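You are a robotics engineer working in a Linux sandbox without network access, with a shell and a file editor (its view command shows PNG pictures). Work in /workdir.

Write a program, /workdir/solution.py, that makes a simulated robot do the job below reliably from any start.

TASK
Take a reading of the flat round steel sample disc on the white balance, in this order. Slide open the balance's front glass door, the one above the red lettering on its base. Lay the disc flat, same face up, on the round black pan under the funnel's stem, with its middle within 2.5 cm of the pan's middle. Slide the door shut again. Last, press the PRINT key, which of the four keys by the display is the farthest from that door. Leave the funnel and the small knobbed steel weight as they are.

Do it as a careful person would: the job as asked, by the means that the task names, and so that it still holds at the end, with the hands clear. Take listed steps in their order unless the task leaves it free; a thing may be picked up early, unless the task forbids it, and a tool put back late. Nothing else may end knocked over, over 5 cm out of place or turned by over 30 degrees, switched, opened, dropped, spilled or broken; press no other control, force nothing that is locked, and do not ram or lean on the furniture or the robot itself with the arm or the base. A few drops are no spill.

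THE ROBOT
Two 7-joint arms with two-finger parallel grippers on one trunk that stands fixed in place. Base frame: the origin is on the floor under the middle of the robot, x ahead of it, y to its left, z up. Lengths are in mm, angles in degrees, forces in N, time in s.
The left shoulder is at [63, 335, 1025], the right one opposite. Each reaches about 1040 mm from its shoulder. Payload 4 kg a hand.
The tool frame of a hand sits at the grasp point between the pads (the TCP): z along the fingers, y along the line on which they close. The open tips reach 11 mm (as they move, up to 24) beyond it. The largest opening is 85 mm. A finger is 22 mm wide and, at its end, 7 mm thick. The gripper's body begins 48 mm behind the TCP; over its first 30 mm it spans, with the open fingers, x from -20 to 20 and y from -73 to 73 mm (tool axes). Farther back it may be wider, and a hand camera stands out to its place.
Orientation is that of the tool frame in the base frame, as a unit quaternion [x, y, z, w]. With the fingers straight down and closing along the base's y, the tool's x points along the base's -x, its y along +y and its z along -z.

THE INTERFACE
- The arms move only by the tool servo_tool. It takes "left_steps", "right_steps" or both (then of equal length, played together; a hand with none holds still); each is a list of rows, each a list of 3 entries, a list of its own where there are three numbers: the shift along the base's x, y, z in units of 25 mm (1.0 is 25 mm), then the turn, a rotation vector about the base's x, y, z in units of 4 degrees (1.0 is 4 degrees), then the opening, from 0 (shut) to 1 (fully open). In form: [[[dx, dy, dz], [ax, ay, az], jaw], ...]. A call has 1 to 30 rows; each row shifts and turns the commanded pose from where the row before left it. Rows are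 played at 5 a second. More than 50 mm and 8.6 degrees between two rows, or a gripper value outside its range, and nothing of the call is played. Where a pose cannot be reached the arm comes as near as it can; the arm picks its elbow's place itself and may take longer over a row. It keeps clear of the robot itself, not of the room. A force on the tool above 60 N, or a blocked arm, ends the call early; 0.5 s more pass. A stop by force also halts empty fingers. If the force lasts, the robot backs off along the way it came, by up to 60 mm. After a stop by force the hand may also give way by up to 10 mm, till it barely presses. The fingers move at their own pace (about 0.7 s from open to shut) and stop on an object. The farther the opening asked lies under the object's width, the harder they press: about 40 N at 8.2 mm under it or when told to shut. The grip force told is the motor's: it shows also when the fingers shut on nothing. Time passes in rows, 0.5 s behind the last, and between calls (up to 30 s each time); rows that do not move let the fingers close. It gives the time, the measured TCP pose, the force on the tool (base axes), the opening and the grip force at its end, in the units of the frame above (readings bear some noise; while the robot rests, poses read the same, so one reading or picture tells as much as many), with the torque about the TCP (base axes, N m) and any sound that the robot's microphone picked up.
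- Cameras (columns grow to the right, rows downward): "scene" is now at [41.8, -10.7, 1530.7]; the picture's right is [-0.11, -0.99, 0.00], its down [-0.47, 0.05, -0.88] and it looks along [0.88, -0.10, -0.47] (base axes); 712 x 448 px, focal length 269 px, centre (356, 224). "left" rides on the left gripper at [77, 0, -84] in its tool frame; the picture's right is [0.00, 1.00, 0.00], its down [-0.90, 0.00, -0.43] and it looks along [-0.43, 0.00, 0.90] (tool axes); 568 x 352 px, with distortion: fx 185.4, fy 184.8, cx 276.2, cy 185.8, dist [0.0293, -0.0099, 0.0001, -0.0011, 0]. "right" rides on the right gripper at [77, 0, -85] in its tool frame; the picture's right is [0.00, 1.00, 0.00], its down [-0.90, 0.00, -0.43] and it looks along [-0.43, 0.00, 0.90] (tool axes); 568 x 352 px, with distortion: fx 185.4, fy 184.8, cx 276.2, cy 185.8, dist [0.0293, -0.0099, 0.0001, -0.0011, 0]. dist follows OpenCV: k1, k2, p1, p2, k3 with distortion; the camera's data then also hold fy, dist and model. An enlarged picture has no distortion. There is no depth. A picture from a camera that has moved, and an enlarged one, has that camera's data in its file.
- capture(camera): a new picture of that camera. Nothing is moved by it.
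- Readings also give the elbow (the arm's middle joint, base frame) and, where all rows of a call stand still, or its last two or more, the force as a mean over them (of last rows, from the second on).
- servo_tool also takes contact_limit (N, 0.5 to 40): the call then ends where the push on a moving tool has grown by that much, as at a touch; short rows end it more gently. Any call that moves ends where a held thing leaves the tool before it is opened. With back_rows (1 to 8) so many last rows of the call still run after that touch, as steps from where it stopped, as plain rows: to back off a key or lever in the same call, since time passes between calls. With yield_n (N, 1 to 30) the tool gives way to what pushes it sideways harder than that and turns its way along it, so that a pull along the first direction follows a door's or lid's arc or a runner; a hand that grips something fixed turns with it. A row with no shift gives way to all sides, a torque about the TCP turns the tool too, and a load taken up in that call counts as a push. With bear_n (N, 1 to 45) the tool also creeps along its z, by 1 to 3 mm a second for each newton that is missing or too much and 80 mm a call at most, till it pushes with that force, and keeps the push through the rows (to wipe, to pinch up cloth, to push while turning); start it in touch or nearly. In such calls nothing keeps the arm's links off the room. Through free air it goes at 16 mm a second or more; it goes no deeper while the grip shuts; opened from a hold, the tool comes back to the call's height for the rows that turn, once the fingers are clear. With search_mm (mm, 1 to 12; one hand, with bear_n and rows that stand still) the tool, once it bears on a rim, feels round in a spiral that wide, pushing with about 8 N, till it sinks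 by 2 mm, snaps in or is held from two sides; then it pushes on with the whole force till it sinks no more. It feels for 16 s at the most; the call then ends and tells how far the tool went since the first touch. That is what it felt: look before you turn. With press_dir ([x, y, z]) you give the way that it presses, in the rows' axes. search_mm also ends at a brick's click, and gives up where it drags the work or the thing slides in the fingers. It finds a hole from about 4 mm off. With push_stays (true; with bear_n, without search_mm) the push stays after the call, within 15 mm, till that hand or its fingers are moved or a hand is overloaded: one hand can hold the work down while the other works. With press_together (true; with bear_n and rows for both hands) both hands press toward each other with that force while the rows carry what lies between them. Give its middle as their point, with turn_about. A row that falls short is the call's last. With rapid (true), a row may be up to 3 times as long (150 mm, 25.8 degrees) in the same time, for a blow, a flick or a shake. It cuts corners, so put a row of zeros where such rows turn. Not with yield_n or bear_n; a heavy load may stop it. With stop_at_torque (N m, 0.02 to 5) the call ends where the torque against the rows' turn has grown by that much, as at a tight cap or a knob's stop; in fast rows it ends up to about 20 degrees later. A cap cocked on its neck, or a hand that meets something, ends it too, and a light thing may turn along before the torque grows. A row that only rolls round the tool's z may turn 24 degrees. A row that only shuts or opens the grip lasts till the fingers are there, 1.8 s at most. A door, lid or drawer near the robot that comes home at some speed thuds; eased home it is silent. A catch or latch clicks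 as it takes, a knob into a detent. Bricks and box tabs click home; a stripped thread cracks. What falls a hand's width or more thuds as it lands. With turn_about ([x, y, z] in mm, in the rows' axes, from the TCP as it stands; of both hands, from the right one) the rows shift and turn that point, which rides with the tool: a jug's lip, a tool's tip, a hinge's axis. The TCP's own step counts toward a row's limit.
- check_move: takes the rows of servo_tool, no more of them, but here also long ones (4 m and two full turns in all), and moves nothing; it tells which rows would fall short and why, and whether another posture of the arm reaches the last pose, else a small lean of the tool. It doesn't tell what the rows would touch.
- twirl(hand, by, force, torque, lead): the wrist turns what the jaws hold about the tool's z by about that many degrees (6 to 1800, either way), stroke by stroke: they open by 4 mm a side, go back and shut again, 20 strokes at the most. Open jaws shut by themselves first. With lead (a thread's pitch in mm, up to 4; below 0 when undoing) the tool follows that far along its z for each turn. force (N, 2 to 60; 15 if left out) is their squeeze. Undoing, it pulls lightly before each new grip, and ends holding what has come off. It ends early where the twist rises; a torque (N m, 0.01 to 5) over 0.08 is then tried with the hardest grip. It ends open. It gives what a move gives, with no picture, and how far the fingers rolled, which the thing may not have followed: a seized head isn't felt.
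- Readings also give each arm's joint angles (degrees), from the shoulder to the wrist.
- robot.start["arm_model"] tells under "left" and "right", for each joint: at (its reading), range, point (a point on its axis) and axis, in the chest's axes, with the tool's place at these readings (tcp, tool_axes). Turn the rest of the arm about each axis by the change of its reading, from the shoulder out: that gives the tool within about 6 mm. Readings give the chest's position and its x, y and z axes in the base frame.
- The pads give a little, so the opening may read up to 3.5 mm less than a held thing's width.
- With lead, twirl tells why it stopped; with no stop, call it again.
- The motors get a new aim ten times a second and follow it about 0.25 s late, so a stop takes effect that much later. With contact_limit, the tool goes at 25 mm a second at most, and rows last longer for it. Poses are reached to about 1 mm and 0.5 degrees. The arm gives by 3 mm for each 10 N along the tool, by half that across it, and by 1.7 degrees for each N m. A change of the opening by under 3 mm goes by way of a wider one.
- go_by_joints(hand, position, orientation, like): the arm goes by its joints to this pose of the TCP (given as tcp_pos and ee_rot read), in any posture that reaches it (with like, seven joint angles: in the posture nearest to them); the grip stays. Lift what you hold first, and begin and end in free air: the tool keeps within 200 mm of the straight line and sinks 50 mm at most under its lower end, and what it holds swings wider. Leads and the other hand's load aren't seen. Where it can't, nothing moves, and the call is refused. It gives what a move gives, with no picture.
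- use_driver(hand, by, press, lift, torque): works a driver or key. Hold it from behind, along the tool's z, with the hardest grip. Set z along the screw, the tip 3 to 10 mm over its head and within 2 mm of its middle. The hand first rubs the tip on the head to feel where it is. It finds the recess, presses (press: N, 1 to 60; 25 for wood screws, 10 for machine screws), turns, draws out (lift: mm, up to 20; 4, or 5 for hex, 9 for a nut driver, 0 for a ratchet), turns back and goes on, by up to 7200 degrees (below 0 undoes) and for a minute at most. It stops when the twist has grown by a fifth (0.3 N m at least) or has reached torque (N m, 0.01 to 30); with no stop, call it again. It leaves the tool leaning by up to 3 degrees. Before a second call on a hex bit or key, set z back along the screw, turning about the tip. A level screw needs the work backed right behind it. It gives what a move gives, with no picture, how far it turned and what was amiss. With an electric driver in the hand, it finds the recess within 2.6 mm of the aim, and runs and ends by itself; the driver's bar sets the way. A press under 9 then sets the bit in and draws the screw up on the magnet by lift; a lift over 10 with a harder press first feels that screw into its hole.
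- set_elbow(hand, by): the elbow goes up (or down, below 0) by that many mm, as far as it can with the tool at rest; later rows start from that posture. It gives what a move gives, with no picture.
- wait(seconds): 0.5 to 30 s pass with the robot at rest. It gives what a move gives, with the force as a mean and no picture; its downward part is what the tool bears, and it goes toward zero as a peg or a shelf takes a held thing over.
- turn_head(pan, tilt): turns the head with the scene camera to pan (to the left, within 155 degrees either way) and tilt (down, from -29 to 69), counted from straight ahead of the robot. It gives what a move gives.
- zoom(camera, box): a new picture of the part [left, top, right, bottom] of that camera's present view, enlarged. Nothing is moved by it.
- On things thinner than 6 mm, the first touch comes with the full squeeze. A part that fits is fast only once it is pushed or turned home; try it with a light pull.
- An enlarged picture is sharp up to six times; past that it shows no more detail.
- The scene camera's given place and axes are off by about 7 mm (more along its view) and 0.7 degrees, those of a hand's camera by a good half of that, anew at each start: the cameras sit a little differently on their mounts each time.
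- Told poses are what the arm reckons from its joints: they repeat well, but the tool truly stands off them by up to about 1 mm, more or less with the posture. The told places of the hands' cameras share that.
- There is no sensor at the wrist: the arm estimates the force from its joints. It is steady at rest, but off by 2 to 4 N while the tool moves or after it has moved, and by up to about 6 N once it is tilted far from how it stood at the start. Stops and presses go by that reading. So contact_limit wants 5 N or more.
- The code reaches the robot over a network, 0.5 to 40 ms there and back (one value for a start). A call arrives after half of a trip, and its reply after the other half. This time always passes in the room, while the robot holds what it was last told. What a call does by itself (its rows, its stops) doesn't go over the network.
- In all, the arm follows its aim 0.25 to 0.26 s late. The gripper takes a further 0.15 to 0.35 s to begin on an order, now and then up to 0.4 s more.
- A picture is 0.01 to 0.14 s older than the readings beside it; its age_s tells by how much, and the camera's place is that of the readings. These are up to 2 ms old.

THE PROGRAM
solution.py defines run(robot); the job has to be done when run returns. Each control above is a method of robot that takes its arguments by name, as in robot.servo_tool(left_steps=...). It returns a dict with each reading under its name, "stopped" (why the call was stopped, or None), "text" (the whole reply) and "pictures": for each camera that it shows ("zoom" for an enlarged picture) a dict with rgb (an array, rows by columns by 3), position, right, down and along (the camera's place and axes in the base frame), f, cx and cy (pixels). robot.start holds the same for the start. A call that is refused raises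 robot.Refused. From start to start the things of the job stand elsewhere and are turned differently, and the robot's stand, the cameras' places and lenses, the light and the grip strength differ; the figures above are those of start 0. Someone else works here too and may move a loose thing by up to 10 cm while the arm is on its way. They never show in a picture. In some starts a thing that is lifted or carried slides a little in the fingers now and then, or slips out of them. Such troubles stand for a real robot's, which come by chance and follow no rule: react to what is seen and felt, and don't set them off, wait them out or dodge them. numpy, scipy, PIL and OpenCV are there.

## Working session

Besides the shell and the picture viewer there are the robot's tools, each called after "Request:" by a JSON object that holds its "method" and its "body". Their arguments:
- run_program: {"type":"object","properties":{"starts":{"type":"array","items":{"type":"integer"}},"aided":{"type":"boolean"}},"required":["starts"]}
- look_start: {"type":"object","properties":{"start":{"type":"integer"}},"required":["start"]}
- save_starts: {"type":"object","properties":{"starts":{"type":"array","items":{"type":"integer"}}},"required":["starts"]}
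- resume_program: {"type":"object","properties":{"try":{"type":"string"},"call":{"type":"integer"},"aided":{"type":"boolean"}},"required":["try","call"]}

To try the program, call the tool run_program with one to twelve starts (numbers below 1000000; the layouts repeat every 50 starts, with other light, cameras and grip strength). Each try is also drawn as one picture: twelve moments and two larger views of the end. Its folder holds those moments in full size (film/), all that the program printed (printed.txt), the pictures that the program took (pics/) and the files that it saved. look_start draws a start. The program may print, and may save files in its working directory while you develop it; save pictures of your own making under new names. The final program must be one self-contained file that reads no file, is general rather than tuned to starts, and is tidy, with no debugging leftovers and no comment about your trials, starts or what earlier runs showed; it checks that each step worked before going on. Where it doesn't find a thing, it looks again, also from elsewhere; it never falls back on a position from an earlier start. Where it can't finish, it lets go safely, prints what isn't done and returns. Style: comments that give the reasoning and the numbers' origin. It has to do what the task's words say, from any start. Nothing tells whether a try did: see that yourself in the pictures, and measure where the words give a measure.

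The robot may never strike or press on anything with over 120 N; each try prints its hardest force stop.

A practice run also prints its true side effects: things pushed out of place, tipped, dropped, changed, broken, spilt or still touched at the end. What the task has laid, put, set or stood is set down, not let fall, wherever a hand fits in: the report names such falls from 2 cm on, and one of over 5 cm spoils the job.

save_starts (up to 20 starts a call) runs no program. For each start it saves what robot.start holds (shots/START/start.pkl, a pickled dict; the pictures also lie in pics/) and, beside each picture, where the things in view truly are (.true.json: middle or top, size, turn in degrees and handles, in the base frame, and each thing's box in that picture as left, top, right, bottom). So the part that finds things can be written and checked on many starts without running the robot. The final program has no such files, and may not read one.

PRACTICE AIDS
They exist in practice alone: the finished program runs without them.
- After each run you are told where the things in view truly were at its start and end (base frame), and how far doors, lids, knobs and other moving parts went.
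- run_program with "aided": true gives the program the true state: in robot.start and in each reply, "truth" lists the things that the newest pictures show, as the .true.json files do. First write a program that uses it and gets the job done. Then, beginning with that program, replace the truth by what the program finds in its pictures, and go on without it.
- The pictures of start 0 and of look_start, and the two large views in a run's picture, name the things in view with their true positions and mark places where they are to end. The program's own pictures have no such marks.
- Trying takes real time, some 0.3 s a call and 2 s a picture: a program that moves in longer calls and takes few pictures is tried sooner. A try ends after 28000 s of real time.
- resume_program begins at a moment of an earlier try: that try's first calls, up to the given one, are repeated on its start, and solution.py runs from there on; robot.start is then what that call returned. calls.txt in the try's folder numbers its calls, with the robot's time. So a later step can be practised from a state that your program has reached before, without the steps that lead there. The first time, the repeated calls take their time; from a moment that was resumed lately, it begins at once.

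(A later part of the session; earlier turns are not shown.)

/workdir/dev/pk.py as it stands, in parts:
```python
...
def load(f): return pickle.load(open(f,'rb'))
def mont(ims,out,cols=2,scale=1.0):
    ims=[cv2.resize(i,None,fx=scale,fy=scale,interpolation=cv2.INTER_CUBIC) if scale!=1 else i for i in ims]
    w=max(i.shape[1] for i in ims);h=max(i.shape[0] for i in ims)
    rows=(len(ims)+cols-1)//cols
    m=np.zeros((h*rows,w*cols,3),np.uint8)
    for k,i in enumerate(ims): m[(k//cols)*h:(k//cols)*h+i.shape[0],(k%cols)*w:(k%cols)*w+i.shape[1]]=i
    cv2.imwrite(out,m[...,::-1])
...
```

```bash
cd /workdir; cat dev/stub.py; cat dev/pk.py; cat summ.py
```

```text
# ---- DEV: truth stubs and logging
import pickle, traceback
class Spy:
    def __init__(s, robot):
        s.r=robot; s.start=robot.start; s.Refused=robot.Refused; s.truth={}; s.log=open('log.txt','w'); s.pics=[]; s.last=robot.start; s.tag=''; s.n=0
        s.note(robot.start)
    def note(s,rep):
        for t in rep.get('truth') or []: s.truth[t['name']]=t
    def __getattr__(s,name):
        f=getattr(s.r,name)
        def g(**kw):
            rep=f(**kw); s.note(rep); s.n+=1
            if name=='servo_tool':
                h='left' if 'left_steps' in kw else 'right'; s.last=rep
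                st=[x.name for x in traceback.extract_stack()[-7:-1] if x.name not in('play','run','run0','<module>','g')]
                print(s.n,rep['clock'],'/'.join(st[-3:]),h[0],len(kw[h+'_steps']),rep[h+'_tcp_pos'],'F',rep[h+'_force'],'w',rep[h+'_grip_width'],'J',[int(x) for x in rep[h+'_joint angles']],rep.get('heard') or '',(rep['stopped'] or '')[:150],file=s.log,flush=True)
                if rep['stopped'] and 'as much as was asked' not in rep['stopped']: print(rep['clock'],'STOP',rep['stopped'][:150])
            elif name=='check_move': print(s.n,'check',rep['text'][:200],file=s.log,flush=True)
            elif name in('capture','zoom'):
                p=dict(list(rep['pictures'].values())[0]); p['rgb']=cv2.imencode('.png',p['rgb'])[1]
                h=kw['camera']
                p.update(tag=s.tag,cam=h,kind=name,call=s.n,truth={t['name']:t for t in rep.get('truth') or []},tcp=rep.get(h+'_tcp_pos'),rot=rep.get(h+'_ee_rot'),width=rep.get(h+'_grip_width'))
                s.pics.append(p); d=p['truth'].get('steel sample disc')
                print(s.n,name,s.tag,d and (d['centre'],d['tilt']),file=s.log,flush=True)
            return rep
        return g
def zoom_on(job,P,radius,tag):
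    h=job.hand; job.robot.tag=tag
    R=orientation(h.pose); v=R.T@(np.array(P)-h.pose[:3])-[77,0,-85]
    x=v[1]; y=-0.9033*v[0]-0.429*v[2]; z=-0.429*v[0]+0.9033*v[2]
    u=276.2+185.4*x/z; w=185.8+185*y/z; hh=max(30,185*radius/z); hw=hh*568/352
    hw=min(hw,284);hh=min(hh,176)
    u=np.clip(u,hw,568-hw); w=np.clip(w,hh,352-hh)
    job.robot.zoom(camera=h.name,box=[int(u-hw),int(w-hh),int(u+hw),int(w+hh)])
def snap(job,tag,cam=None):
    job.robot.tag=tag; job.robot.capture(camera=cam or job.hand.name)
def find_balance(s):
    snap(s,'lookout'); D=s.robot.truth['balance front door']['centre']; s.balance=Frame([D[0]+95,D[1]+9,910,0])
def measure_balance(s):
    s.travel(s.hub()); snap(s,'hub'); s.robot.tag='fingers'; s.robot.zoom(camera=s.hand.name,box=[176,180,376,304])
    zoom_on(s,s.balance.point([0,-70,80]),100,'bal1')
    s.travel(s.balance.pose([-190,-170,170],pitch=35)); zoom_on(s,s.balance.point([0,-70,80]),100,'bal2')
def look_at_disc(s):
    zoom_on(s,s.disc,45,'disc'); t=s.robot.truth
    s.disc=np.array(t['steel sample disc']['centre']); return True
def find_disc(s):
    snap(s,'find'); t=s.robot.truth
    if 'steel sample disc' not in s.robot.pics[-1]['truth']: snap(s,'find','scene')
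    s.disc=np.array(t['steel sample disc']['centre']); print(s.robot.last['clock'],'disc',s.balance.local(s.disc),t['steel sample disc']['tilt'])
    if 'steel check weight' in t: s.things=[(*t['steel check weight']['centre'][:2],12)]
    if s.disc[2]>1000: zoom_on(s,s.disc,70,'onpan')
def note_hold(s): zoom_on(s,s.hand.pose[:3]+orientation(s.hand.pose)@disc_seat(25),40,'held')
Job.find_balance=find_balance; Job.measure_balance=measure_balance; Job.look_at_disc=look_at_disc; Job.find_disc=find_disc; Job.note_hold=note_hold
_pp=Job.plan_pick
def pp(s):
    g,r,goal=_pp(s); print('  plan',s.hand.name,g[3:],'lift',round(r[0][2]-g[2]),None if goal is None else (s.balance.local(goal[:3]).round(),goal[3:])); return g,r,goal
Job.plan_pick=pp
run0=run
def run(robot):
    spy=Spy(robot)
    try: run0(spy)
    except Exception as e: print('EXC',repr(e)[:300]); traceback.print_exc(file=spy.log)
    finally: pickle.dump(spy.pics,open('pics.pkl','wb'))
import sys,pickle,numpy as np,cv2
def load(f): return pickle.load(open(f,'rb'))
def mont(ims,out,cols=2,scale=1.0):
    ims=[cv2.resize(i,None,fx=scale,fy=scale,interpolation=cv2.INTER_CUBIC) if scale!=1 else i for i in ims]
    w=max(i.shape[1] for i in ims);h=max(i.shape[0] for i in ims)
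    rows=(len(ims)+cols-1)//cols
    m=np.zeros((h*rows,w*cols,3),np.uint8)
    for k,i in enumerate(ims): m[(k//cols)*h:(k//cols)*h+i.shape[0],(k%cols)*w:(k%cols)*w+i.shape[1]]=i
    cv2.imwrite(out,m[...,::-1])
def proj(pic,P):
    v=np.asarray(P,float)-pic['position']
    z=v@pic['along']; x=v@pic['right']/z; y=v@pic['down']/z
    if 'dist' in pic:
        k1,k2,p1,p2,k3=pic['dist']; r2=x*x+y*y; g=1+k1*r2+k2*r2*r2+k3*r2**3
        x,y=x*g+2*p1*x*y+p2*(r2+2*x*x),y*g+p1*(r2+2*y*y)+2*p2*x*y
    return np.stack([pic['cx']+pic['f']*x,pic['cy']+pic.get('fy',pic['f'])*y],-1)
def ortho(pic,O,U,V,ur,vr,res=4,grid=10,gamma=1.0):
    us=np.arange(ur[0],ur[1],1/res); vs=np.arange(vr[0],vr[1],1/res)
    P=np.array(O,float)+us[None,:,None]*np.array(U,float)+vs[:,None,None]*np.array(V,float)
    uv=proj(pic,P).astype(np.float32)
    im=cv2.remap(pic['rgb'],uv[...,0]-0.5,uv[...,1]-0.5,cv2.INTER_CUBIC)
    im=(255*(im/255.)**gamma).astype(np.uint8)
    if grid:
        for u in np.arange(np.ceil(ur[0]/grid)*grid,ur[1],grid):
            for v in np.arange(np.ceil(vr[0]/grid)*grid,vr[1],grid):
                cv2.circle(im,(int((u-ur[0])*res),int((v-vr[0])*res)),1,(255,255,0) if u and v else (255,0,0),-1)
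            if u%(2*grid)==0: cv2.putText(im,str(int(u)),(int((u-ur[0])*res)-8,10),0,0.35,(0,255,255))
        for v in np.arange(np.ceil(vr[0]/(2*grid))*2*grid,vr[1],2*grid): cv2.putText(im,str(int(v)),(0,int((v-vr[0])*res)+4),0,0.35,(0,255,255))
    return im
if __name__=='__main__':
    d=sys.argv[1]
    mont([load(f'{d}/{n}.pkl')['rgb'] for n in sys.argv[4:]],'pics/v.png',int(sys.argv[2]),float(sys.argv[3]))
import json,pickle,glob,os,numpy as np
for s in sorted(int(x) for x in os.listdir('shots')):
    th={}
    for f in glob.glob(f'shots/{s}/pics/000_*.true.json'):
        for t in json.load(open(f))['things']: th[t['name']]=t
    d=pickle.load(open(f'shots/{s}/start.pkl','rb'))
    D=th.get('balance front door',{});S=th.get('steel sample disc',{});P=th.get('middle of the weighing pan',{});W=th.get('steel check weight',{})
    ax=D.get('axis',[0,0,0])
    I=lambda v: None if v is None else [int(x) for x in v]
    print(s,'door',I(D.get('centre')),'ang',round(np.degrees(np.arctan2(-ax[0],ax[1])),1),'disc',I(S.get('centre')),'pan',I(P.get('top')),'w',I(W.get('centre')),'head',d.get('head pan, tilt'),'chest',I(d.get('chest position')),'cam',I(d['pictures']['scene']['position']),d['pictures']['scene']['f'],'L',I(d['left_tcp_pos']),'R',I(d['right_tcp_pos']))
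```

```bash
cd /workdir; cat runs/009_start16/log.txt; echo; grep -n -B6 -A3 "left the tool" runs/009_start7/log.txt runs/009_start5/log.txt | cut -c1-330; python summ.py | cut -c1-220
```

```text
1 5.4 survey/move l 24 [298.6, 570.1, 1209.5] F [1.5, -0.1, 1.4] w 85.1 J [-9, 1, 40, 76, -4, 99, 49]  
2 10.5 survey/move r 23 [339.3, -139.8, 1199.9] F [-1.1, 0.1, -2.1] w 85.1 J [152, -6, 112, 75, 6, 102, -39]  
3 12.2 survey/move r 6 [369.1, -130.7, 1189.4] F [-3.1, -1.0, -2.8] w 85.1 J [155, 36, 138, 111, -9, 51, -18]  
4 capture lookout ([442.0, -424.0, 914.0], 0)
5 check right hand would fall short: row 1 (row 1: the arm would meet the robot's body; short by 19.0 mm and 1.0 degrees; another posture of the arm reaches the last pose)
6 check right hand would fall short: row 1 (row 1: the arm would meet the robot's body; short by 19.0 mm and 1.0 degrees; another posture of the arm reaches the last pose)
7 check right hand would fall short: row 2 (row 2: the arm would meet the robot's body; short by 68.0 mm and 4.0 degrees; another posture of the arm reaches the last pose)
Traceback (most recent call last):
  File "solution.py", line 633, in run
    try: run0(spy)
         ~~~~^^^^^
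  File "solution.py", line 565, in run
    job.survey()
    ~~~~~~~~~~^^
  File "solution.py", line 344, in survey
    self.measure_balance()
    ~~~~~~~~~~~~~~~~~~~~^^
  File "solution.py", line 612, in measure_balance
    s.travel(s.hub()); snap(s,'hub'); s.robot.tag='fingers'; s.robot.zoom(camera=s.hand.name,box=[176,180,376,304])
    ~~~~~~~~^^^^^^^^^
  File "solution.py", line 320, in travel
    raise Trouble('no clear way for the hand')
<run_path>.Trouble: no clear way for the hand

runs/009_start7/log.txt-36-36 zoom disc ([708.0, -232.0, 914.0], 0)
runs/009_start7/log.txt-37-37 53.4 load_disc/pick/move l 1 [698.5, -226.0, 936.5] F [-1.4, 1.4, 0.8] w 68.4 J [-120, -56, -150, 76, 0, -11, -26]  
runs/009_start7/log.txt-38-38 55.8 load_disc/pick/touch l 12 [698.5, -226.0, 926.6] F [-1.0, 0.8, 1.2] w 68.4 J [-120, -57, -150, 77, -1, -13, -26]  stopped in row 10 (left hand): the force on the tool changed by as much as was asked; the commanded pose now lies on the row's line, as far along as t
runs/009_start7/log.txt-39-39 56.5 load_disc/pick/move l 1 [698.5, -226.2, 929.6] F [0.5, 1.3, 0.7] w 68.4 J [-120, -57, -150, 77, -1, -12, -26]  
runs/009_start7/log.txt-40-40 zoom disc ([708.0, -232.0, 914.0], 0)
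runs/009_start7/log.txt-41-41 58.3 load_disc/pick/grip l 1 [698.5, -226.3, 929.8] F [-0.5, 1.4, 0.6] w 49.2 J [-120, -57, -150, 77, -1, -12, -26]  
runs/009_start7/log.txt:42:42 60.3 load_disc/carry/move l 5 [699.6, -227.3, 995.2] F [-1.0, 0.3, -0.6] w 0.0 J [-122, -50, -152, 74, 2, -5, -25]  stopped in row 5 (left hand): the held thing left the tool; the commanded pose is now the measured one
runs/009_start7/log.txt-43-43 capture find ([709.0, -232.0, 914.0], 0)
runs/009_start7/log.txt-44-44 check every row is in reach
runs/009_start7/log.txt-45-45 check every row is in reach
--
runs/009_start5/log.txt-34-34 46.1 load_disc/pick/touch r 12 [173.0, -280.2, 926.4] F [1.0, -1.8, -0.6] w 68.4 J [100, 38, 23, 130, 15, 73, -161]  stopped in row 8 (right hand): the force on the tool changed by as much as was asked; the commanded pose now lies on the row's line, as far along as t
runs/009_start5/log.txt-35-35 46.8 load_disc/pick/move r 1 [173.4, -280.2, 929.6] F [1.5, 0.2, -0.8] w 68.4 J [100, 37, 23, 130, 15, 73, -161]  
runs/009_start5/log.txt-36-36 zoom disc ([176.0, -291.0, 914.0], 0)
runs/009_start5/log.txt-37-37 48.7 load_disc/pick/grip r 1 [173.3, -280.1, 929.6] F [1.2, 0.0, -1.7] w 49.5 J [100, 37, 23, 130, 15, 73, -161]  
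runs/009_start5/log.txt-38-38 49.6 load_disc/carry/move r 2 [173.6, -280.8, 945.0] F [2.5, -0.6, -2.2] w 49.5 J [100, 34, 23, 130, 16, 76, -160]  
runs/009_start5/log.txt-39-39 50.3 load_disc/carry/move r 1 [173.7, -281.3, 944.7] F [2.0, 0.7, -2.0] w 49.5 J [100, 34, 23, 130, 16, 76, -160]  
runs/009_start5/log.txt:40:40 52.3 load_disc/carry/move r 26 [229.3, -212.0, 944.8] F [1.1, 0.1, -0.3] w 0.0 J [102, 36, 22, 124, 27, 76, -155]  stopped in row 8 (right hand): the held thing left the tool; the commanded pose is now the measured one
runs/009_start5/log.txt-41-41 capture find ([193.0, -273.0, 914.0], 0)
runs/009_start5/log.txt-42-42 check every row is in reach
runs/009_start5/log.txt-43-43 check every row is in reach
0 door [742, 70, 1099] ang -0.0 disc [638, -88, 914] pan [825, 66, 1006] w [580, -305, 930] head [-6.2, 28.0] chest [0, 0, 1024] cam [41, -10, 1530] 269.3 L [360, 106, 1199] R [346, -147, 1200]
1 door [492, 120, 1099] ang -0.0 disc [218, -47, 914] pan [575, 116, 1006] w [284, -200, 930] head [11.3, 49.9] chest [0, 0, 1025] cam [24, 16, 1495] 350.1 L [322, 193, 1200] R [360, -108, 1200]
2 door [592, -80, 1099] ang -0.0 disc [635, -424, 914] pan [675, -84, 1006] w [430, -566, 930] head None chest [0, 0, 1024] cam [530, 37, 2251] 615.4 L [370, 63, 1200] R [360, -285, 1200]
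3 door [742, 70, 1099] ang -0.0 disc [542, 13, 914] pan [825, 66, 1006] w [580, -119, 930] head None chest [0, 0, 1024] cam [635, 255, 2249] 615.4 L [357, 116, 1200] R [358, -109, 1200]
4 door [592, 20, 1099] ang -0.0 disc [370, -42, 914] pan [675, 16, 1006] w [430, -419, 930] head [16.1, 46.0] chest [0, 0, 1024] cam [26, 23, 1501] 296.2 L [353, 131, 1199] R [339, -162, 1199]
5 door [492, 20, 1099] ang -0.0 disc [176, -291, 914] pan [575, 16, 1006] w [330, -254, 930] head None chest [0, 0, 1024] cam [463, 201, 2261] 615.4 L [372, 54, 1200] R [317, -201, 1242]
6 door [492, 120, 1099] ang -0.0 disc [180, 68, 914] pan [575, 116, 1006] w [330, -80, 930] head [17.0, 53.2] chest [0, 0, 1024] cam [19, 23, 1491] 270.9 L [323, 193, 1199] R [370, -67, 1200]
7 door [842, 170, 1099] ang -0.0 disc [708, -232, 914] pan None w None head None chest [0, 0, 1025] cam [823, 260, 1895] 518.4 L [338, 164, 1224] R [363, -100, 1200]
8 door [592, 120, 1099] ang -0.0 disc [273, 105, 914] pan [675, 116, 1006] w [430, -139, 930] head [-7.1, 50.4] chest [0, 0, 1024] cam [25, -10, 1495] 286.9 L [333, 173, 1200] R [359, -111, 1200]
9 door [592, 20, 1099] ang -0.0 disc [451, 29, 914] pan [675, 16, 1006] w [465, -300, 930] head [14.7, 40.6] chest [0, 0, 1024] cam [31, 23, 1509] 275.7 L [355, 124, 1200] R [345, -149, 1200]
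10 door [492, 70, 1099] ang -0.0 disc [435, -86, 914] pan [575, 66, 1006] w [330, -160, 930] head None chest [0, 0, 1024] cam [470, 99, 1867] 615.4 L [348, 142, 1199] R [352, -130, 1200]
11 door [492, 120, 1099] ang -0.0 disc [268, -44, 914] pan None w [330, -116, 930] head None chest [0, 0, 1025] cam [476, 179, 1912] 615.4 L [327, 185, 1200] R [360, -107, 1200]
12 door [642, 70, 1099] ang -0.0 disc [347, -178, 914] pan [725, 66, 1006] w [480, -411, 930] head [-11.5, 41.3] chest [0, 0, 1024] cam [32, -17, 1508] 325.8 L [352, 131, 1224] R [325, -188, 1199]
13 door [592, 120, 1099] ang -0.0 disc [515, -232, 914] pan None w [430, -326, 930] head None chest [0, 0, 1024] cam [540, 242, 2033] 615.4 L [315, 570, 1200] R [347, -145, 1200]
14 door [592, 20, 1099] ang -0.0 disc [275, 110, 914] pan [675, 16, 1006] w [430, -111, 930] head [-4.6, 48.4] chest [0, 0, 1024] cam [27, -6, 1498] 321.2 L [356, 119, 1200] R [352, -132, 1200]
15 door [692, 120, 1099] ang -0.0 disc [442, -147, 914] pan [775, 116, 1006] w [477, -200, 930] head [5.7, 47.0] chest [0, 0, 1024] cam [28, 8, 1500] 306.5 L [329, 183, 1200] R [360, -109, 1199]
16 door [542, 70, 1099] ang -0.0 disc [442, -424, 914] pan [625, 66, 1006] w [380, -403, 930] head [-17.5, 44.1] chest [0, 0, 1024] cam [27, -26, 1504] 328.1 L [359, 111, 1233] R [378, -262, 1200]
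17 door [542, 120, 1099] ang -0.0 disc [487, -294, 914] pan [625, 116, 1006] w [380, -317, 930] head [8.7, 41.9] chest [0, 0, 1024] cam [32, 13, 1507] 312.6 L [353, 129, 1233] R [334, -171, 1200]
18 door [492, 120, 1099] ang -0.0 disc [425, 22, 914] pan [575, 116, 1006] w [330, -48, 930] head [13.5, 42.8] chest [0, 0, 1024] cam [30, 20, 1506] 290.1 L [332, 175, 1199] R [365, -89, 1224]
19 door [592, 120, 1099] ang -0.0 disc [472, -160, 914] pan None w [353, -200, 930] head None chest [0, 0, 1024] cam [601, 222, 2007] 525.5 L [309, 574, 1199] R [339, -161, 1200]
20 door [742, 70, 1099] ang -0.0 disc [488, -120, 914] pan None w [580, -426, 930] head None chest [0, 0, 1024] cam [720, 176, 2266] 615.4 L [357, 116, 1199] R [329, -182, 1200]
21 door [492, 20, 1099] ang -0.0 disc [232, -182, 914] pan [575, 16, 1006] w [295, -300, 930] head None chest [0, 0, 1024] cam [394, 125, 2283] 615.4 L [365, 90, 1230] R [321, -195, 1199]
22 door [592, 120, 1099] ang -0.0 disc [490, -84, 914] pan [675, 116, 1006] w [430, -44, 930] head None chest [0, 0, 1024] cam [567, 195, 1857] 615.4 L [341, 157, 1200] R [358, -114, 1200]
23 door [492, 120, 1099] ang -0.0 disc [188, 62, 914] pan [575, 116, 1006] w [363, -200, 930] head None chest [0, 0, 1024] cam [460, 256, 2290] 615.4 L [320, 197, 1200] R [358, -115, 1200]
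24 door [792, 120, 1099] ang -0.0 disc [624, -149, 914] pan [875, 116, 1006] w None head [5.0, 44.7] chest [0, 0, 1024] cam [31, 7, 1503] 266.7 L [336, 167, 1200] R [355, -124, 1199]
25 door [792, 120, 1099] ang -0.0 disc [681, -113, 914] pan [875, 116, 1006] w [630, -319, 930] head None chest [0, 0, 1024] cam [543, -767, 1263] 596.6 L [353, 129, 1199] R [359, -109, 1199]
26 door [792, 120, 1099] ang -0.0 disc [725, -121, 914] pan [875, 116, 1006] w [630, -47, 930] head [-10.2, 40.8] chest [0, 0, 1024] cam [33, -16, 1509] 309.1 L [346, 145, 1199] R [353, -127, 1200]
27 door [692, 120, 1099] ang -0.0 disc [572, -141, 914] pan [775, 116, 1006] w [448, -200, 930] head [-8.1, 30.5] chest [0, 0, 1024] cam [40, -13, 1526] 323.4 L [336, 169, 1200] R [361, -103, 1200]
28 door [592, 120, 1099] ang -0.0 disc [285, -148, 914] pan [675, 116, 1006] w [430, -102, 930] head None chest [0, 0, 1024] cam [124, -785, 1314] 586.6 L [344, 152, 1229] R [352, -132, 1200]
29 door [542, 70, 1099] ang -0.0 disc [480, 133, 914] pan [625, 66, 1006] w [458, -250, 930] head None chest [0, 0, 1024] cam [466, 216, 2210] 615.4 L [346, 145, 1200] R [358, -114, 1200]
30 door [492, 120, 1099] ang -0.0 disc [409, -65, 914] pan [575, 116, 1006] w [330, -367, 930] head None chest [0, 0, 1024] cam [437, 212, 2208] 615.4 L [347, 145, 1200] R [363, -97, 1199]
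31 door [542, 170, 1099] ang -0.0 disc [410, 112, 914] pan [625, 166, 1006] w [311, -150, 930] head [18.4, 43.0] chest [0, 0, 1024] cam [28, 28, 1506] 334.2 L [371, 270, 1200] R [372, -51, 1200]
32 door [592, 120, 1099] ang -0.0 disc [456, 16, 914] pan [675, 116, 1006] w [430, -77, 930] head [-2.7, 42.4] chest [0, 0, 1024] cam [33, -4, 1507] 314.1 L [294, 590, 1199] R [359, -109, 1199]
33 door [642, 70, 1099] ang -0.0 disc [575, -15, 914] pan [725, 66, 1006] w [437, -250, 930] head [6.3, 43.6] chest [0, 0, 1024] cam [31, 9, 1505] 271.1 L [339, 162, 1200] R [341, -159, 1200]
34 door [742, 70, 1099] ang -0.0 disc [434, -142, 914] pan [825, 66, 1006] w [580, -366, 930] head None chest [0, 0, 1024] cam [731, 233, 2285] 615.4 L [341, 157, 1199] R [344, -151, 1199]
35 door [542, 70, 1099] ang -0.0 disc [471, 27, 914] pan [625, 66, 1006] w [380, -113, 930] head [15.4, 48.9] chest [0, 0, 1024] cam [24, 22, 1497] 294.2 L [334, 170, 1200] R [341, -158, 1200]
36 door [792, 120, 1099] ang -0.0 disc [578, -184, 914] pan [875, 116, 1006] w None head [-11.5, 39.3] chest [0, 0, 1024] cam [34, -18, 1512] 288.9 L [352, 129, 1199] R [346, -145, 1199]
37 door [492, 120, 1099] ang -0.0 disc [342, -22, 914] pan [575, 116, 1006] w [330, -281, 930] head [13.6, 42.7] chest [0, 0, 1024] cam [30, 21, 1506] 291.6 L [343, 154, 1226] R [355, -123, 1199]
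38 door [642, 70, 1099] ang -0.0 disc [383, 174, 914] pan [725, 66, 1006] w [480, -86, 930] head [-3.0, 43.4] chest [0, 0, 1024] cam [32, -4, 1505] 285.7 L [327, 186, 1200] R [345, -148, 1200]
39 door [492, 120, 1099] ang -0.0 disc [327, -428, 914] pan [575, 116, 1006] w [330, -360, 930] head [-12.7, 53.7] chest [0, 0, 1024] cam [20, -17, 1490] 334.4 L [332, 549, 1199] R [339, -162, 1200]
40 door [542, 70, 1099] ang -0.0 disc [441, -128, 914] pan None w [380, -91, 930] head None chest [0, 0, 1024] cam [507, 201, 2220] 615.4 L [338, 163, 1199] R [341, -157, 1200]
41 door [692, 20, 1099] ang -0.0 disc [498, 26, 914] pan [775, 16, 1006] w [402, -300, 930] head None chest [0, 0, 1024] cam [707, 151, 2269] 615.4 L [345, 149, 1200] R [353, -127, 1200]
42 door [492, 120, 1099] ang -0.0 disc [220, 211, 914] pan None w [330, -130, 930] head None chest [0, 0, 1024] cam [443, 186, 1948] 615.4 L [373, 268, 1200] R [368, -76, 1199]
43 door [492, 170, 1099] ang -0.0 disc [220, -91, 914] pan [575, 166, 1006] w [183, -150, 930] head None chest [0, 0, 1024] cam [450, 273, 2265] 615.4 L [316, 202, 1243] R [364, -93, 1227]
44 door [492, 120, 1099] ang -0.0 disc [214, 14, 914] pan [575, 116, 1006] w [330, -334, 930] head [10.0, 50.6] chest [0, 0, 1024] cam [24, 14, 1494] 352.6 L [336, 165, 1200] R [368, -74, 1199]
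45 door [592, 120, 1099] ang -0.0 disc [339, -169, 914] pan [675, 116, 1006] w [430, -345, 930] head [0.9, 40.3] chest [0, 0, 1024] cam [35, 1, 1510] 301.3 L [338, 165, 1200] R [348, -141, 1199]
46 door [642, 70, 1099] ang -0.0 disc [459, 243, 914] pan [725, 66, 1006] w [480, -63, 930] head None chest [0, 0, 1024] cam [599, 136, 1939] 615.4 L [335, 169, 1221] R [364, -90, 1200]
47 door [742, 70, 1099] ang -0.0 disc [479, -68, 914] pan [825, 66, 1006] w [580, -130, 930] head [-3.4, 39.0] chest [0, 0, 1024] cam [35, -5, 1512] 305.8 L [347, 146, 1200] R [330, -179, 1225]
48 door [692, 120, 1099] ang -0.0 disc [430, -174, 914] pan [775, 116, 1006] w [530, -237, 930] head None chest [0, 0, 1024] cam [701, 206, 2041] 414.8 L [310, 574, 1200] R [348, -141, 1200]
49 door [592, 20, 1099] ang -0.0 disc [325, -26, 914] pan [675, 16, 1006] w [378, -300, 930] head None chest [0, 0, 1024] cam [569, 68, 2293] 615.4 L [362, 100, 1200] R [322, -193, 1200]
```

```bash
cd /workdir; for s in 7 5 6 2 43 16; do echo == $s; head -12 runs/009_start$s/log.txt | grep -v "check\|capture\|zoom" | cut -c1-170; done; cat dev/kin.py; python - <<'E'
import pickle
for s in range(50):
    d=pickle.load(open(f'shots/{s}/start.pkl','rb'))
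    print(s,[int(x) for x in d['left_joint angles']],[int(x) for x in d['right_joint angles']],[int(x) for x in d['right_elbow']],[round(x,2) for x in d['right_ee_rot']],[round(x,2) for x in d['left_ee_rot']])
E
```

```text
== 7
1 5.3 survey/move l 24 [299.9, 570.4, 1210.0] F [1.2, -1.5, 2.2] w 85.2 J [-13, 1, 37, 75, -4, 100, 49]  
2 10.5 survey/move r 23 [339.9, -139.3, 1200.8] F [0.1, 0.5, 0.5] w 85.2 J [44, 3, 11, 74, 0, 101, -33]  
3 12.2 survey/move r 6 [370.1, -129.2, 1190.5] F [-3.5, 0.2, 3.4] w 85.2 J [55, -13, -9, 109, 44, 66, -77]  
6 12.9 use/travel/move r 1 [370.2, -129.3, 1190.6] F [-3.0, 0.3, 3.1] w 85.2 J [55, -13, -9, 109, 44, 66, -77]  
7 16.4 survey/use/move r 15 [299.8, -568.9, 1210.1] F [0.9, 0.3, 1.1] w 85.2 J [68, -31, 66, 75, 30, 109, 7]  
8 20.1 survey/use/move l 15 [370.1, 129.4, 1190.6] F [-0.7, 2.1, 1.7] w 85.2 J [-21, -30, -47, 108, 0, 49, -30]  
10 23.2 measure_balance/travel/move l 13 [736.5, 139.7, 1101.3] F [2.2, -0.2, 0.1] w 85.2 J [-130, -29, -137, 93, -4, 6, -17]  
== 5
1 5.3 survey/move l 24 [300.2, 570.7, 1209.8] F [0.6, 0.4, 1.4] w 85.2 J [-7, 1, 43, 75, -5, 100, 49]  
2 10.5 survey/move r 23 [340.9, -138.9, 1200.4] F [0.9, 1.2, -1.7] w 85.2 J [45, 4, 13, 74, 0, 101, -33]  
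3 12.2 survey/move r 6 [370.7, -129.6, 1190.3] F [0.0, 0.9, -1.0] w 85.2 J [57, -13, -7, 109, 45, 66, -77]  
6 14.1 measure_balance/travel/move r 6 [387.1, -9.5, 1099.9] F [0.7, 2.1, -0.7] w 85.2 J [62, 10, -19, 115, 71, 68, -119]  
11 15.7 measure_balance/travel/move r 5 [397.6, -140.9, 1080.6] F [0.5, 2.6, -3.3] w 85.2 J [51, -6, -12, 132, 69, 50, -110]  
== 6
1 5.4 survey/move l 24 [298.5, 570.1, 1209.2] F [0.6, 0.2, -0.2] w 85.1 J [-5, 0, 45, 76, -4, 99, 49]  
2 10.5 survey/move r 23 [340.2, -139.3, 1200.3] F [1.0, 1.2, 0.6] w 85.1 J [45, 4, 13, 74, -1, 101, -33]  
3 12.2 survey/move r 6 [370.7, -128.7, 1190.1] F [-0.8, 1.2, 1.1] w 85.1 J [57, -13, -7, 109, 44, 66, -77]  
6 14.6 measure_balance/travel/move r 8 [387.1, 90.6, 1100.5] F [-0.1, -1.9, 1.4] w 85.1 J [70, 22, -16, 98, 71, 74, -116]  
11 16.3 measure_balance/travel/move r 5 [397.0, -40.2, 1080.6] F [0.9, 0.0, 0.7] w 85.1 J [60, 6, -14, 119, 68, 60, -115]  
== 2
1 5.4 survey/move l 24 [299.9, 570.4, 1209.6] F [0.8, -1.1, -1.0] w 85.2 J [-14, 1, 36, 75, -5, 100, 49]  
2 10.5 survey/move r 23 [340.2, -139.9, 1199.7] F [2.5, 0.0, 0.6] w 85.2 J [86, 5, 60, 75, -4, 102, -27]  
3 12.2 survey/move r 6 [369.5, -129.4, 1190.3] F [-2.9, -1.7, -0.7] w 85.2 J [94, -14, 18, 110, 52, 75, -85]  
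6 13.9 measure_balance/travel/move r 5 [486.6, -110.8, 1099.3] F [-2.4, 0.7, -0.7] w 85.2 J [81, 2, 29, 125, 82, 43, -114]  
11 15.6 measure_balance/travel/move r 5 [497.0, -241.3, 1080.0] F [0.4, 0.9, 0.1] w 85.2 J [75, -11, 42, 134, 88, 31, -102]  
== 43
1 5.4 survey/move l 24 [300.6, 570.2, 1209.9] F [0.6, 1.3, -0.8] w 85.3 J [1, 1, 52, 75, -5, 100, 49]  
2 10.5 survey/move r 23 [339.0, -140.1, 1200.4] F [2.2, 0.9, -2.3] w 85.3 J [43, 3, 11, 74, -1, 102, -33]  
3 12.2 survey/move r 6 [368.6, -129.8, 1189.8] F [2.6, -0.4, -1.9] w 85.3 J [54, -13, -9, 109, 44, 66, -76]  
6 14.8 measure_balance/travel/move r 10 [386.4, 139.8, 1099.3] F [2.0, -1.3, -3.9] w 85.3 J [71, 29, -17, 89, 71, 78, -114]  
11 16.5 measure_balance/travel/move r 5 [396.1, 8.2, 1079.3] F [3.3, -0.9, -3.5] w 85.3 J [61, 13, -18, 112, 68, 64, -116]  
== 16
1 5.4 survey/move l 24 [298.6, 570.1, 1209.5] F [1.5, -0.1, 1.4] w 85.1 J [-9, 1, 40, 76, -4, 99, 49]  
2 10.5 survey/move r 23 [339.3, -139.8, 1199.9] F [-1.1, 0.1, -2.1] w 85.1 J [152, -6, 112, 75, 6, 102, -39]  
3 12.2 survey/move r 6 [369.1, -130.7, 1189.4] F [-3.1, -1.0, -2.8] w 85.1 J [155, 36, 138, 111, -9, 51, -18]  
Traceback (most recent call last):
  File "solution.py", line 633, in run
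    try: run0(spy)
         ~~~~^^^^^
  File "solution.py", line 565, in run
import numpy as np,pickle,json,glob
from scipy.spatial.transform import Rotation as Rot
def tool(pitch, yaw=0.0, roll=0.0):
    R0 = np.array([[0,0,1.0],[0,-1.0,0],[1.0,0,0]])
    return Rot.from_euler('z',yaw,degrees=True)*Rot.from_euler('y',pitch,degrees=True)*Rot.from_matrix(R0)*Rot.from_euler('z',roll,degrees=True)
def rotm(a,t):
    K=np.array([[0,-a[2],a[1]],[a[2],0,-a[0]],[-a[1],a[0],0]]); return np.eye(3)+np.sin(t)*K+(1-np.cos(t))*K@K
class Arm:
    def __init__(s,start,h):
        m=start['arm_model'][h]; C=np.array(start['chest axes']).T; c=np.array(start['chest position'])
        s.at=np.array(m['at']); s.rng=np.array(m['range']); s.pt=np.array(m['point'])@C.T+c; s.ax=np.array(m['axis'])@C.T
        s.ax/=np.linalg.norm(s.ax,axis=1)[:,None]
        s.tcp=C@np.array(m['tcp'])+c; s.R=Rot.from_matrix(C@np.array(m['tool_axes']).T).as_matrix()
    def fk(s,q):
        R=np.eye(3);t=np.zeros(3);P=[];A=[]
        for i in range(7):
            p=R@s.pt[i]+t; a=R@s.ax[i]; P.append(p);A.append(a)
            M=rotm(a,np.radians(q[i]-s.at[i])); R=M@R; t=M@(t-p)+p
        return R@s.tcp+t,R@s.R,np.array(P),np.array(A)
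    def ik(s,p,Rt,q,it=60,pref=None):
        q=np.array(q,float); Rt=Rt.as_matrix()
        mid=s.rng.mean(1); half=(s.rng[:,1]-s.rng[:,0])/2
        for k in range(it):
            x,R,P,A=s.fk(q)
            e=np.r_[(p-x)/300,Rot.from_matrix(Rt@R.T).as_rotvec()]
            J=np.vstack([np.cross(A,x-P).T/300,A.T])
            Ji=J.T@np.linalg.inv(J@J.T+1e-3*np.eye(6))
            dq=np.degrees(Ji@e)
            if pref is not None and k<it-15: dq+=(np.eye(7)-Ji@J)@(pref(q))
            dq*=min(1,12/ (np.abs(dq).max()+1e-9))
            q=np.clip(q+dq,s.rng[:,0],s.rng[:,1])
        x,R,P,A=s.fk(q)
        err=np.linalg.norm(p-x)+300*np.linalg.norm(Rot.from_matrix(Rt@R.T).as_rotvec())
        return q,err,P
def layout(s):
    th={}
    for f in glob.glob(f'/workdir/shots/{s}/pics/000_*.true.json'):
        for t in json.load(open(f))['things']: th[t['name']]=t
    D=np.array(th['balance front door']['centre'])
    return np.array([D[0]+95,D[1]+9,910]),np.array(th['steel sample disc']['centre']),(np.array(th['steel check weight']['centre']) if 'steel check weight' in th else None)
0 [30, 9, -7, 67, 1, 102, 142] [31, 4, 0, 73, 0, 102, 147] [89, -318, 1443] [0.0, 1.0, 0.0, 0.0] [0.0, 1.0, 0.0, 0.0]
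1 [30, -1, 3, 79, 0, 101, 152] [31, 9, -5, 68, 1, 102, 142] [119, -298, 1439] [0.0, 1.0, 0.0, 0.0] [0.0, 1.0, 0.0, 0.0]
2 [34, 14, -8, 61, 2, 104, 137] [94, -10, 72, 80, 10, 102, 159] [75, -397, 1440] [0.0, 1.0, 0.0, 0.0] [0.0, 1.0, 0.0, 0.0]
3 [32, 8, -4, 69, 0, 102, 144] [29, 9, -9, 68, 1, 102, 142] [120, -301, 1440] [-0.0, 1.0, 0.0, -0.0] [0.0, 1.0, 0.0, 0.0]
4 [28, 6, -6, 71, 0, 102, 145] [31, 2, 0, 75, 0, 101, 149] [78, -324, 1445] [0.0, 1.0, 0.0, 0.0] [-0.0, 1.0, 0.0, 0.0]
5 [40, 15, 0, 59, 0, 104, 138] [44, -1, 17, 71, 0, 109, 153] [56, -341, 1445] [0.0, 1.0, 0.0, 0.0] [-0.0, 1.0, 0.0, 0.0]
6 [39, -1, 11, 80, 0, 101, 152] [38, 14, -1, 61, 0, 104, 139] [142, -271, 1433] [0.0, 1.0, 0.0, 0.0] [0.0, 1.0, 0.0, 0.0]
7 [30, 3, 0, 70, 0, 106, 149] [36, 10, 0, 66, 0, 102, 142] [121, -290, 1439] [0.0, 1.0, 0.0, 0.0] [0.0, 1.0, 0.0, 0.0]
8 [35, 0, 5, 77, 0, 101, 150] [34, 8, -1, 68, 0, 102, 143] [115, -297, 1441] [0.0, 1.0, 0.0, 0.0] [0.0, 1.0, 0.0, 0.0]
9 [31, 7, -4, 70, 0, 102, 144] [29, 4, -3, 73, 0, 102, 147] [88, -320, 1443] [0.0, 1.0, 0.0, 0.0] [-0.0, 1.0, -0.0, 0.0]
10 [20, 5, -13, 72, 1, 102, 145] [31, 6, -2, 71, 0, 102, 145] [103, -309, 1442] [0.0, 1.0, 0.0, 0.0] [0.0, 1.0, 0.0, -0.0]
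11 [35, 0, 7, 79, 0, 101, 151] [31, 9, -5, 67, 1, 102, 142] [121, -298, 1440] [0.0, 1.0, 0.0, 0.0] [0.0, 1.0, 0.0, 0.0]
12 [33, 7, 0, 65, 0, 107, 145] [29, 0, 1, 79, 0, 101, 152] [56, -338, 1446] [0.0, 1.0, -0.0, 0.0] [0.0, 1.0, -0.0, 0.0]
13 [-38, 5, 6, 72, 0, 102, -135] [32, 4, 0, 73, 0, 102, 147] [91, -317, 1443] [0.0, 1.0, 0.0, 0.0] [0.0, 1.0, 0.0, 0.0]
14 [29, 7, -7, 69, 1, 102, 143] [33, 6, 0, 71, 0, 102, 146] [100, -308, 1442] [0.0, 1.0, 0.0, 0.0] [0.0, 1.0, -0.0, 0.0]
15 [32, 0, 4, 78, 0, 101, 151] [31, 9, -5, 68, 0, 102, 143] [118, -299, 1440] [0.0, 1.0, 0.0, 0.0] [0.0, 1.0, 0.0, 0.0]
16 [36, 10, 0, 60, 0, 109, 144] [117, -17, 81, 77, 17, 104, 147] [126, -430, 1427] [0.0, 1.0, 0.0, 0.0] [0.0, 1.0, 0.0, 0.0]
17 [33, 7, 0, 63, 0, 108, 145] [29, 1, 0, 77, 0, 101, 150] [70, -329, 1445] [0.0, 1.0, 0.0, -0.0] [0.0, 1.0, -0.0, 0.0]
18 [29, 0, 0, 77, 0, 101, 150] [38, 12, 0, 59, 0, 108, 142] [134, -276, 1436] [0.0, 1.0, 0.0, 0.0] [0.0, 1.0, 0.0, 0.0]
19 [-39, 5, 6, 72, 0, 102, -134] [30, 2, 0, 75, 0, 101, 149] [78, -325, 1444] [0.0, 1.0, 0.0, 0.0] [0.0, 1.0, -0.0, -0.0]
20 [24, 8, -13, 69, 2, 102, 142] [32, 0, 4, 78, 0, 101, 151] [61, -335, 1446] [0.0, 1.0, 0.0, 0.0] [0.0, 1.0, 0.0, -0.0]
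21 [34, 12, -4, 58, 1, 109, 141] [34, -2, 6, 80, 0, 101, 152] [51, -342, 1444] [-0.0, 1.0, -0.0, 0.0] [0.0, 1.0, 0.0, 0.0]
22 [32, 3, 1, 75, 0, 101, 148] [31, 8, -5, 68, 0, 102, 143] [116, -302, 1440] [0.0, 1.0, 0.0, 0.0] [0.0, 1.0, 0.0, 0.0]
23 [32, -2, 5, 80, 0, 101, 153] [34, 8, -1, 69, 0, 102, 144] [112, -299, 1441] [0.0, 1.0, 0.0, 0.0] [0.0, 1.0, 0.0, 0.0]
24 [27, 1, -2, 76, 0, 101, 149] [34, 7, 0, 70, 0, 102, 145] [107, -305, 1441] [0.0, 1.0, 0.0, 0.0] [0.0, 1.0, 0.0, 0.0]
25 [27, 6, -8, 70, 1, 102, 144] [31, 9, -5, 68, 0, 102, 143] [118, -299, 1440] [0.0, 1.0, 0.0, 0.0] [0.0, 1.0, 0.0, 0.0]
26 [23, 4, -10, 73, 0, 102, 146] [33, 6, 0, 71, 0, 102, 145] [103, -306, 1443] [-0.0, 1.0, 0.0, 0.0] [0.0, 1.0, 0.0, -0.0]
27 [31, 1, 1, 76, 0, 101, 150] [35, 9, -1, 67, 0, 102, 143] [121, -292, 1440] [-0.0, 1.0, -0.0, 0.0] [0.0, 1.0, -0.0, 0.0]
28 [26, 5, -6, 67, 0, 107, 147] [32, 6, -1, 71, 0, 102, 146] [101, -310, 1442] [0.0, 1.0, 0.0, 0.0] [0.0, 1.0, 0.0, 0.0]
29 [30, 4, -2, 73, 0, 102, 147] [32, 8, -4, 68, 0, 102, 143] [114, -301, 1441] [0.0, 1.0, 0.0, 0.0] [0.0, 1.0, 0.0, 0.0]
30 [30, 4, -2, 73, 0, 102, 147] [35, 10, -2, 66, 0, 103, 142] [125, -290, 1439] [-0.0, 1.0, -0.0, 0.0] [0.0, 1.0, 0.0, 0.0]
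31 [7, 1, -3, 76, 0, 101, 169] [41, 15, 0, 59, 0, 104, 138] [150, -259, 1429] [0.0, 1.0, 0.0, 0.0] [0.0, 1.0, 0.0, 0.0]
32 [-33, 5, 17, 72, -1, 102, -129] [35, 9, -1, 68, 0, 102, 143] [116, -296, 1440] [0.0, 1.0, 0.0, 0.0] [0.0, 1.0, 0.0, 0.0]
33 [32, 2, 1, 75, 0, 101, 149] [30, 2, 0, 75, 0, 101, 148] [81, -324, 1445] [0.0, 1.0, -0.0, 0.0] [0.0, 1.0, 0.0, 0.0]
34 [28, 3, -2, 75, 0, 101, 148] [32, 3, 0, 74, 0, 101, 148] [86, -320, 1445] [0.0, 1.0, 0.0, 0.0] [0.0, 1.0, 0.0, -0.0]
35 [23, 1, -6, 76, 0, 101, 150] [30, 2, 0, 75, 0, 101, 148] [81, -324, 1444] [0.0, 1.0, 0.0, 0.0] [0.0, 1.0, 0.0, 0.0]
36 [22, 7, -13, 71, 1, 102, 144] [32, 4, 0, 73, 0, 102, 147] [91, -316, 1444] [-0.0, 1.0, -0.0, -0.0] [0.0, 1.0, 0.0, -0.0]
37 [28, 4, -3, 68, 0, 107, 148] [33, 7, -1, 70, 0, 102, 145] [107, -305, 1442] [0.0, 1.0, 0.0, 0.0] [0.0, 1.0, 0.0, 0.0]
38 [36, 0, 8, 79, 0, 101, 151] [32, 4, 0, 73, 0, 102, 147] [89, -317, 1444] [0.0, 1.0, 0.0, 0.0] [0.0, 1.0, 0.0, 0.0]
39 [-8, 5, 35, 73, -3, 102, -136] [31, 2, 0, 75, 0, 101, 149] [78, -325, 1445] [0.0, 1.0, 0.0, 0.0] [0.0, 1.0, 0.0, 0.0]
40 [30, 2, 0, 76, 0, 101, 149] [30, 3, 0, 75, 0, 101, 148] [82, -323, 1445] [0.0, 1.0, 0.0, 0.0] [0.0, 1.0, 0.0, -0.0]
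41 [19, 4, -14, 73, 1, 101, 146] [33, 6, -1, 70, 0, 102, 145] [105, -307, 1443] [0.0, 1.0, 0.0, 0.0] [-0.0, 1.0, -0.0, 0.0]
42 [7, 1, -4, 76, 0, 101, 168] [38, 12, 0, 63, 0, 103, 140] [135, -276, 1435] [-0.0, 1.0, 0.0, 0.0] [0.0, 1.0, 0.0, 0.0]
43 [48, -1, 20, 71, 0, 110, 153] [36, 11, -1, 59, 0, 108, 142] [133, -283, 1436] [0.0, 1.0, 0.0, 0.0] [0.0, 1.0, 0.0, 0.0]
44 [24, 2, -5, 76, 0, 101, 149] [38, 13, -1, 63, 0, 103, 140] [138, -273, 1433] [0.0, 1.0, -0.0, 0.0] [0.0, 1.0, -0.0, 0.0]
45 [27, 2, -2, 76, 0, 101, 149] [29, 5, -3, 72, 0, 102, 146] [95, -315, 1443] [0.0, 1.0, 0.0, 0.0] [0.0, 1.0, 0.0, 0.0]
46 [27, 2, -3, 71, 0, 105, 149] [35, 11, -2, 65, 0, 103, 141] [129, -286, 1437] [0.0, 1.0, 0.0, 0.0] [0.0, 1.0, 0.0, 0.0]
47 [24, 4, -9, 73, 0, 101, 146] [29, 1, 0, 72, 0, 106, 151] [70, -329, 1445] [0.0, 1.0, 0.0, 0.0] [-0.0, 1.0, -0.0, 0.0]
48 [-25, 5, 22, 72, -2, 102, -132] [29, 5, -3, 72, 0, 102, 146] [95, -316, 1444] [0.0, 1.0, 0.0, 0.0] [0.0, 1.0, 0.0, 0.0]
49 [27, 10, -12, 66, 2, 103, 140] [39, -2, 11, 80, 0, 101, 152] [52, -343, 1445] [0.0, 1.0, 0.0, 0.0] [0.0, 1.0, 0.0, 0.0]
```

```bash
cd /workdir; cat > dev/dat.py <<'E'
import pickle,cv2,glob,sys,numpy as np
sys.path.insert(0,'/workdir/dev')
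def pics(run):
    L=pickle.load(open(f'/workdir/runs/{run}/pics.pkl','rb'))
    for p in L: p['rgb']=cv2.imdecode(p['rgb'],1); p['run']=run
    return L
E
python - <<'E'
import sys; sys.path.insert(0,'dev')
from dat import *; from pk import *
ims=[]
for s in (7,5,6,16,2,43):
    L=pics(f'009_start{s}')
    print(s,[(p['tag'],p['cam'][0]) for p in L])
    ims+=[p['rgb'] for p in L if p['tag']=='lookout']
print({k:(v if k not in('rgb','truth') else None) for k,v in L[0].items()})
mont(ims,'pics/v.png',2,1.5)
E
```

```text
7 [('lookout', 'r'), ('hub', 'l'), ('fingers', 'l'), ('bal1', 'l'), ('bal2', 'l'), ('find', 'l'), ('disc', 'l'), ('disc', 'l'), ('disc', 'l'), ('find', 'l'), ('disc', 'l'), ('disc', 'l'), ('disc', 'l'), ('held', 'l'), ('find', 'l'), ('onpan', 'l'), ('find', 'l'), ('onpan', 'l')]
5 [('lookout', 'r'), ('hub', 'r'), ('fingers', 'r'), ('bal1', 'r'), ('bal2', 'r'), ('find', 'r'), ('disc', 'r'), ('disc', 'r'), ('disc', 'r'), ('find', 'r'), ('disc', 'r'), ('disc', 'r'), ('disc', 'r'), ('held', 'r'), ('find', 'r'), ('onpan', 'r'), ('find', 'r'), ('onpan', 'r')]
6 [('lookout', 'r'), ('hub', 'r'), ('fingers', 'r'), ('bal1', 'r'), ('bal2', 'r'), ('find', 'r'), ('disc', 'r'), ('disc', 'r'), ('disc', 'r'), ('find', 'r'), ('disc', 'r'), ('disc', 'r'), ('disc', 'r'), ('held', 'r'), ('find', 'r'), ('onpan', 'r'), ('find', 'r'), ('onpan', 'r')]
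16 [('lookout', 'r')]
2 [('lookout', 'r'), ('hub', 'r'), ('fingers', 'r'), ('bal1', 'r'), ('bal2', 'r'), ('find', 'r'), ('disc', 'r'), ('disc', 'r'), ('disc', 'r'), ('find', 'r'), ('disc', 'r'), ('disc', 'r'), ('disc', 'r'), ('held', 'r'), ('find', 'r'), ('onpan', 'r'), ('find', 'r'), ('onpan', 'r')]
43 [('lookout', 'r'), ('hub', 'r'), ('fingers', 'r'), ('bal1', 'r'), ('bal2', 'r'), ('find', 'r'), ('disc', 'r'), ('disc', 'r'), ('disc', 'r'), ('held', 'r'), ('find', 'r'), ('onpan', 'r'), ('find', 'r'), ('onpan', 'r')]
{'position': array([ 357.5, -129.4, 1304.8]), 'right': array([-9.0e-04, -1.0e+00,  2.5e-03]), 'down': array([-9.245e-01, -1.000e-04, -3.812e-01]), 'along': array([ 0.3812, -0.0027, -0.9245]), 'f': 185.4, 'cx': 276.2, 'cy': 185.8, 'fy': 184.8, 'dist': array([ 0.0293, -0.0099,  0.0001, -0.0011,  0.    ]), 'model': 'radial', 'age_s': 0.028, 'rgb': None, 'tag': 'lookout', 'cam': 'right', 'kind': 'capture', 'call': 4, 'truth': None, 'tcp': None, 'rot': None, 'width': None, 'run': '009_start43'}
```

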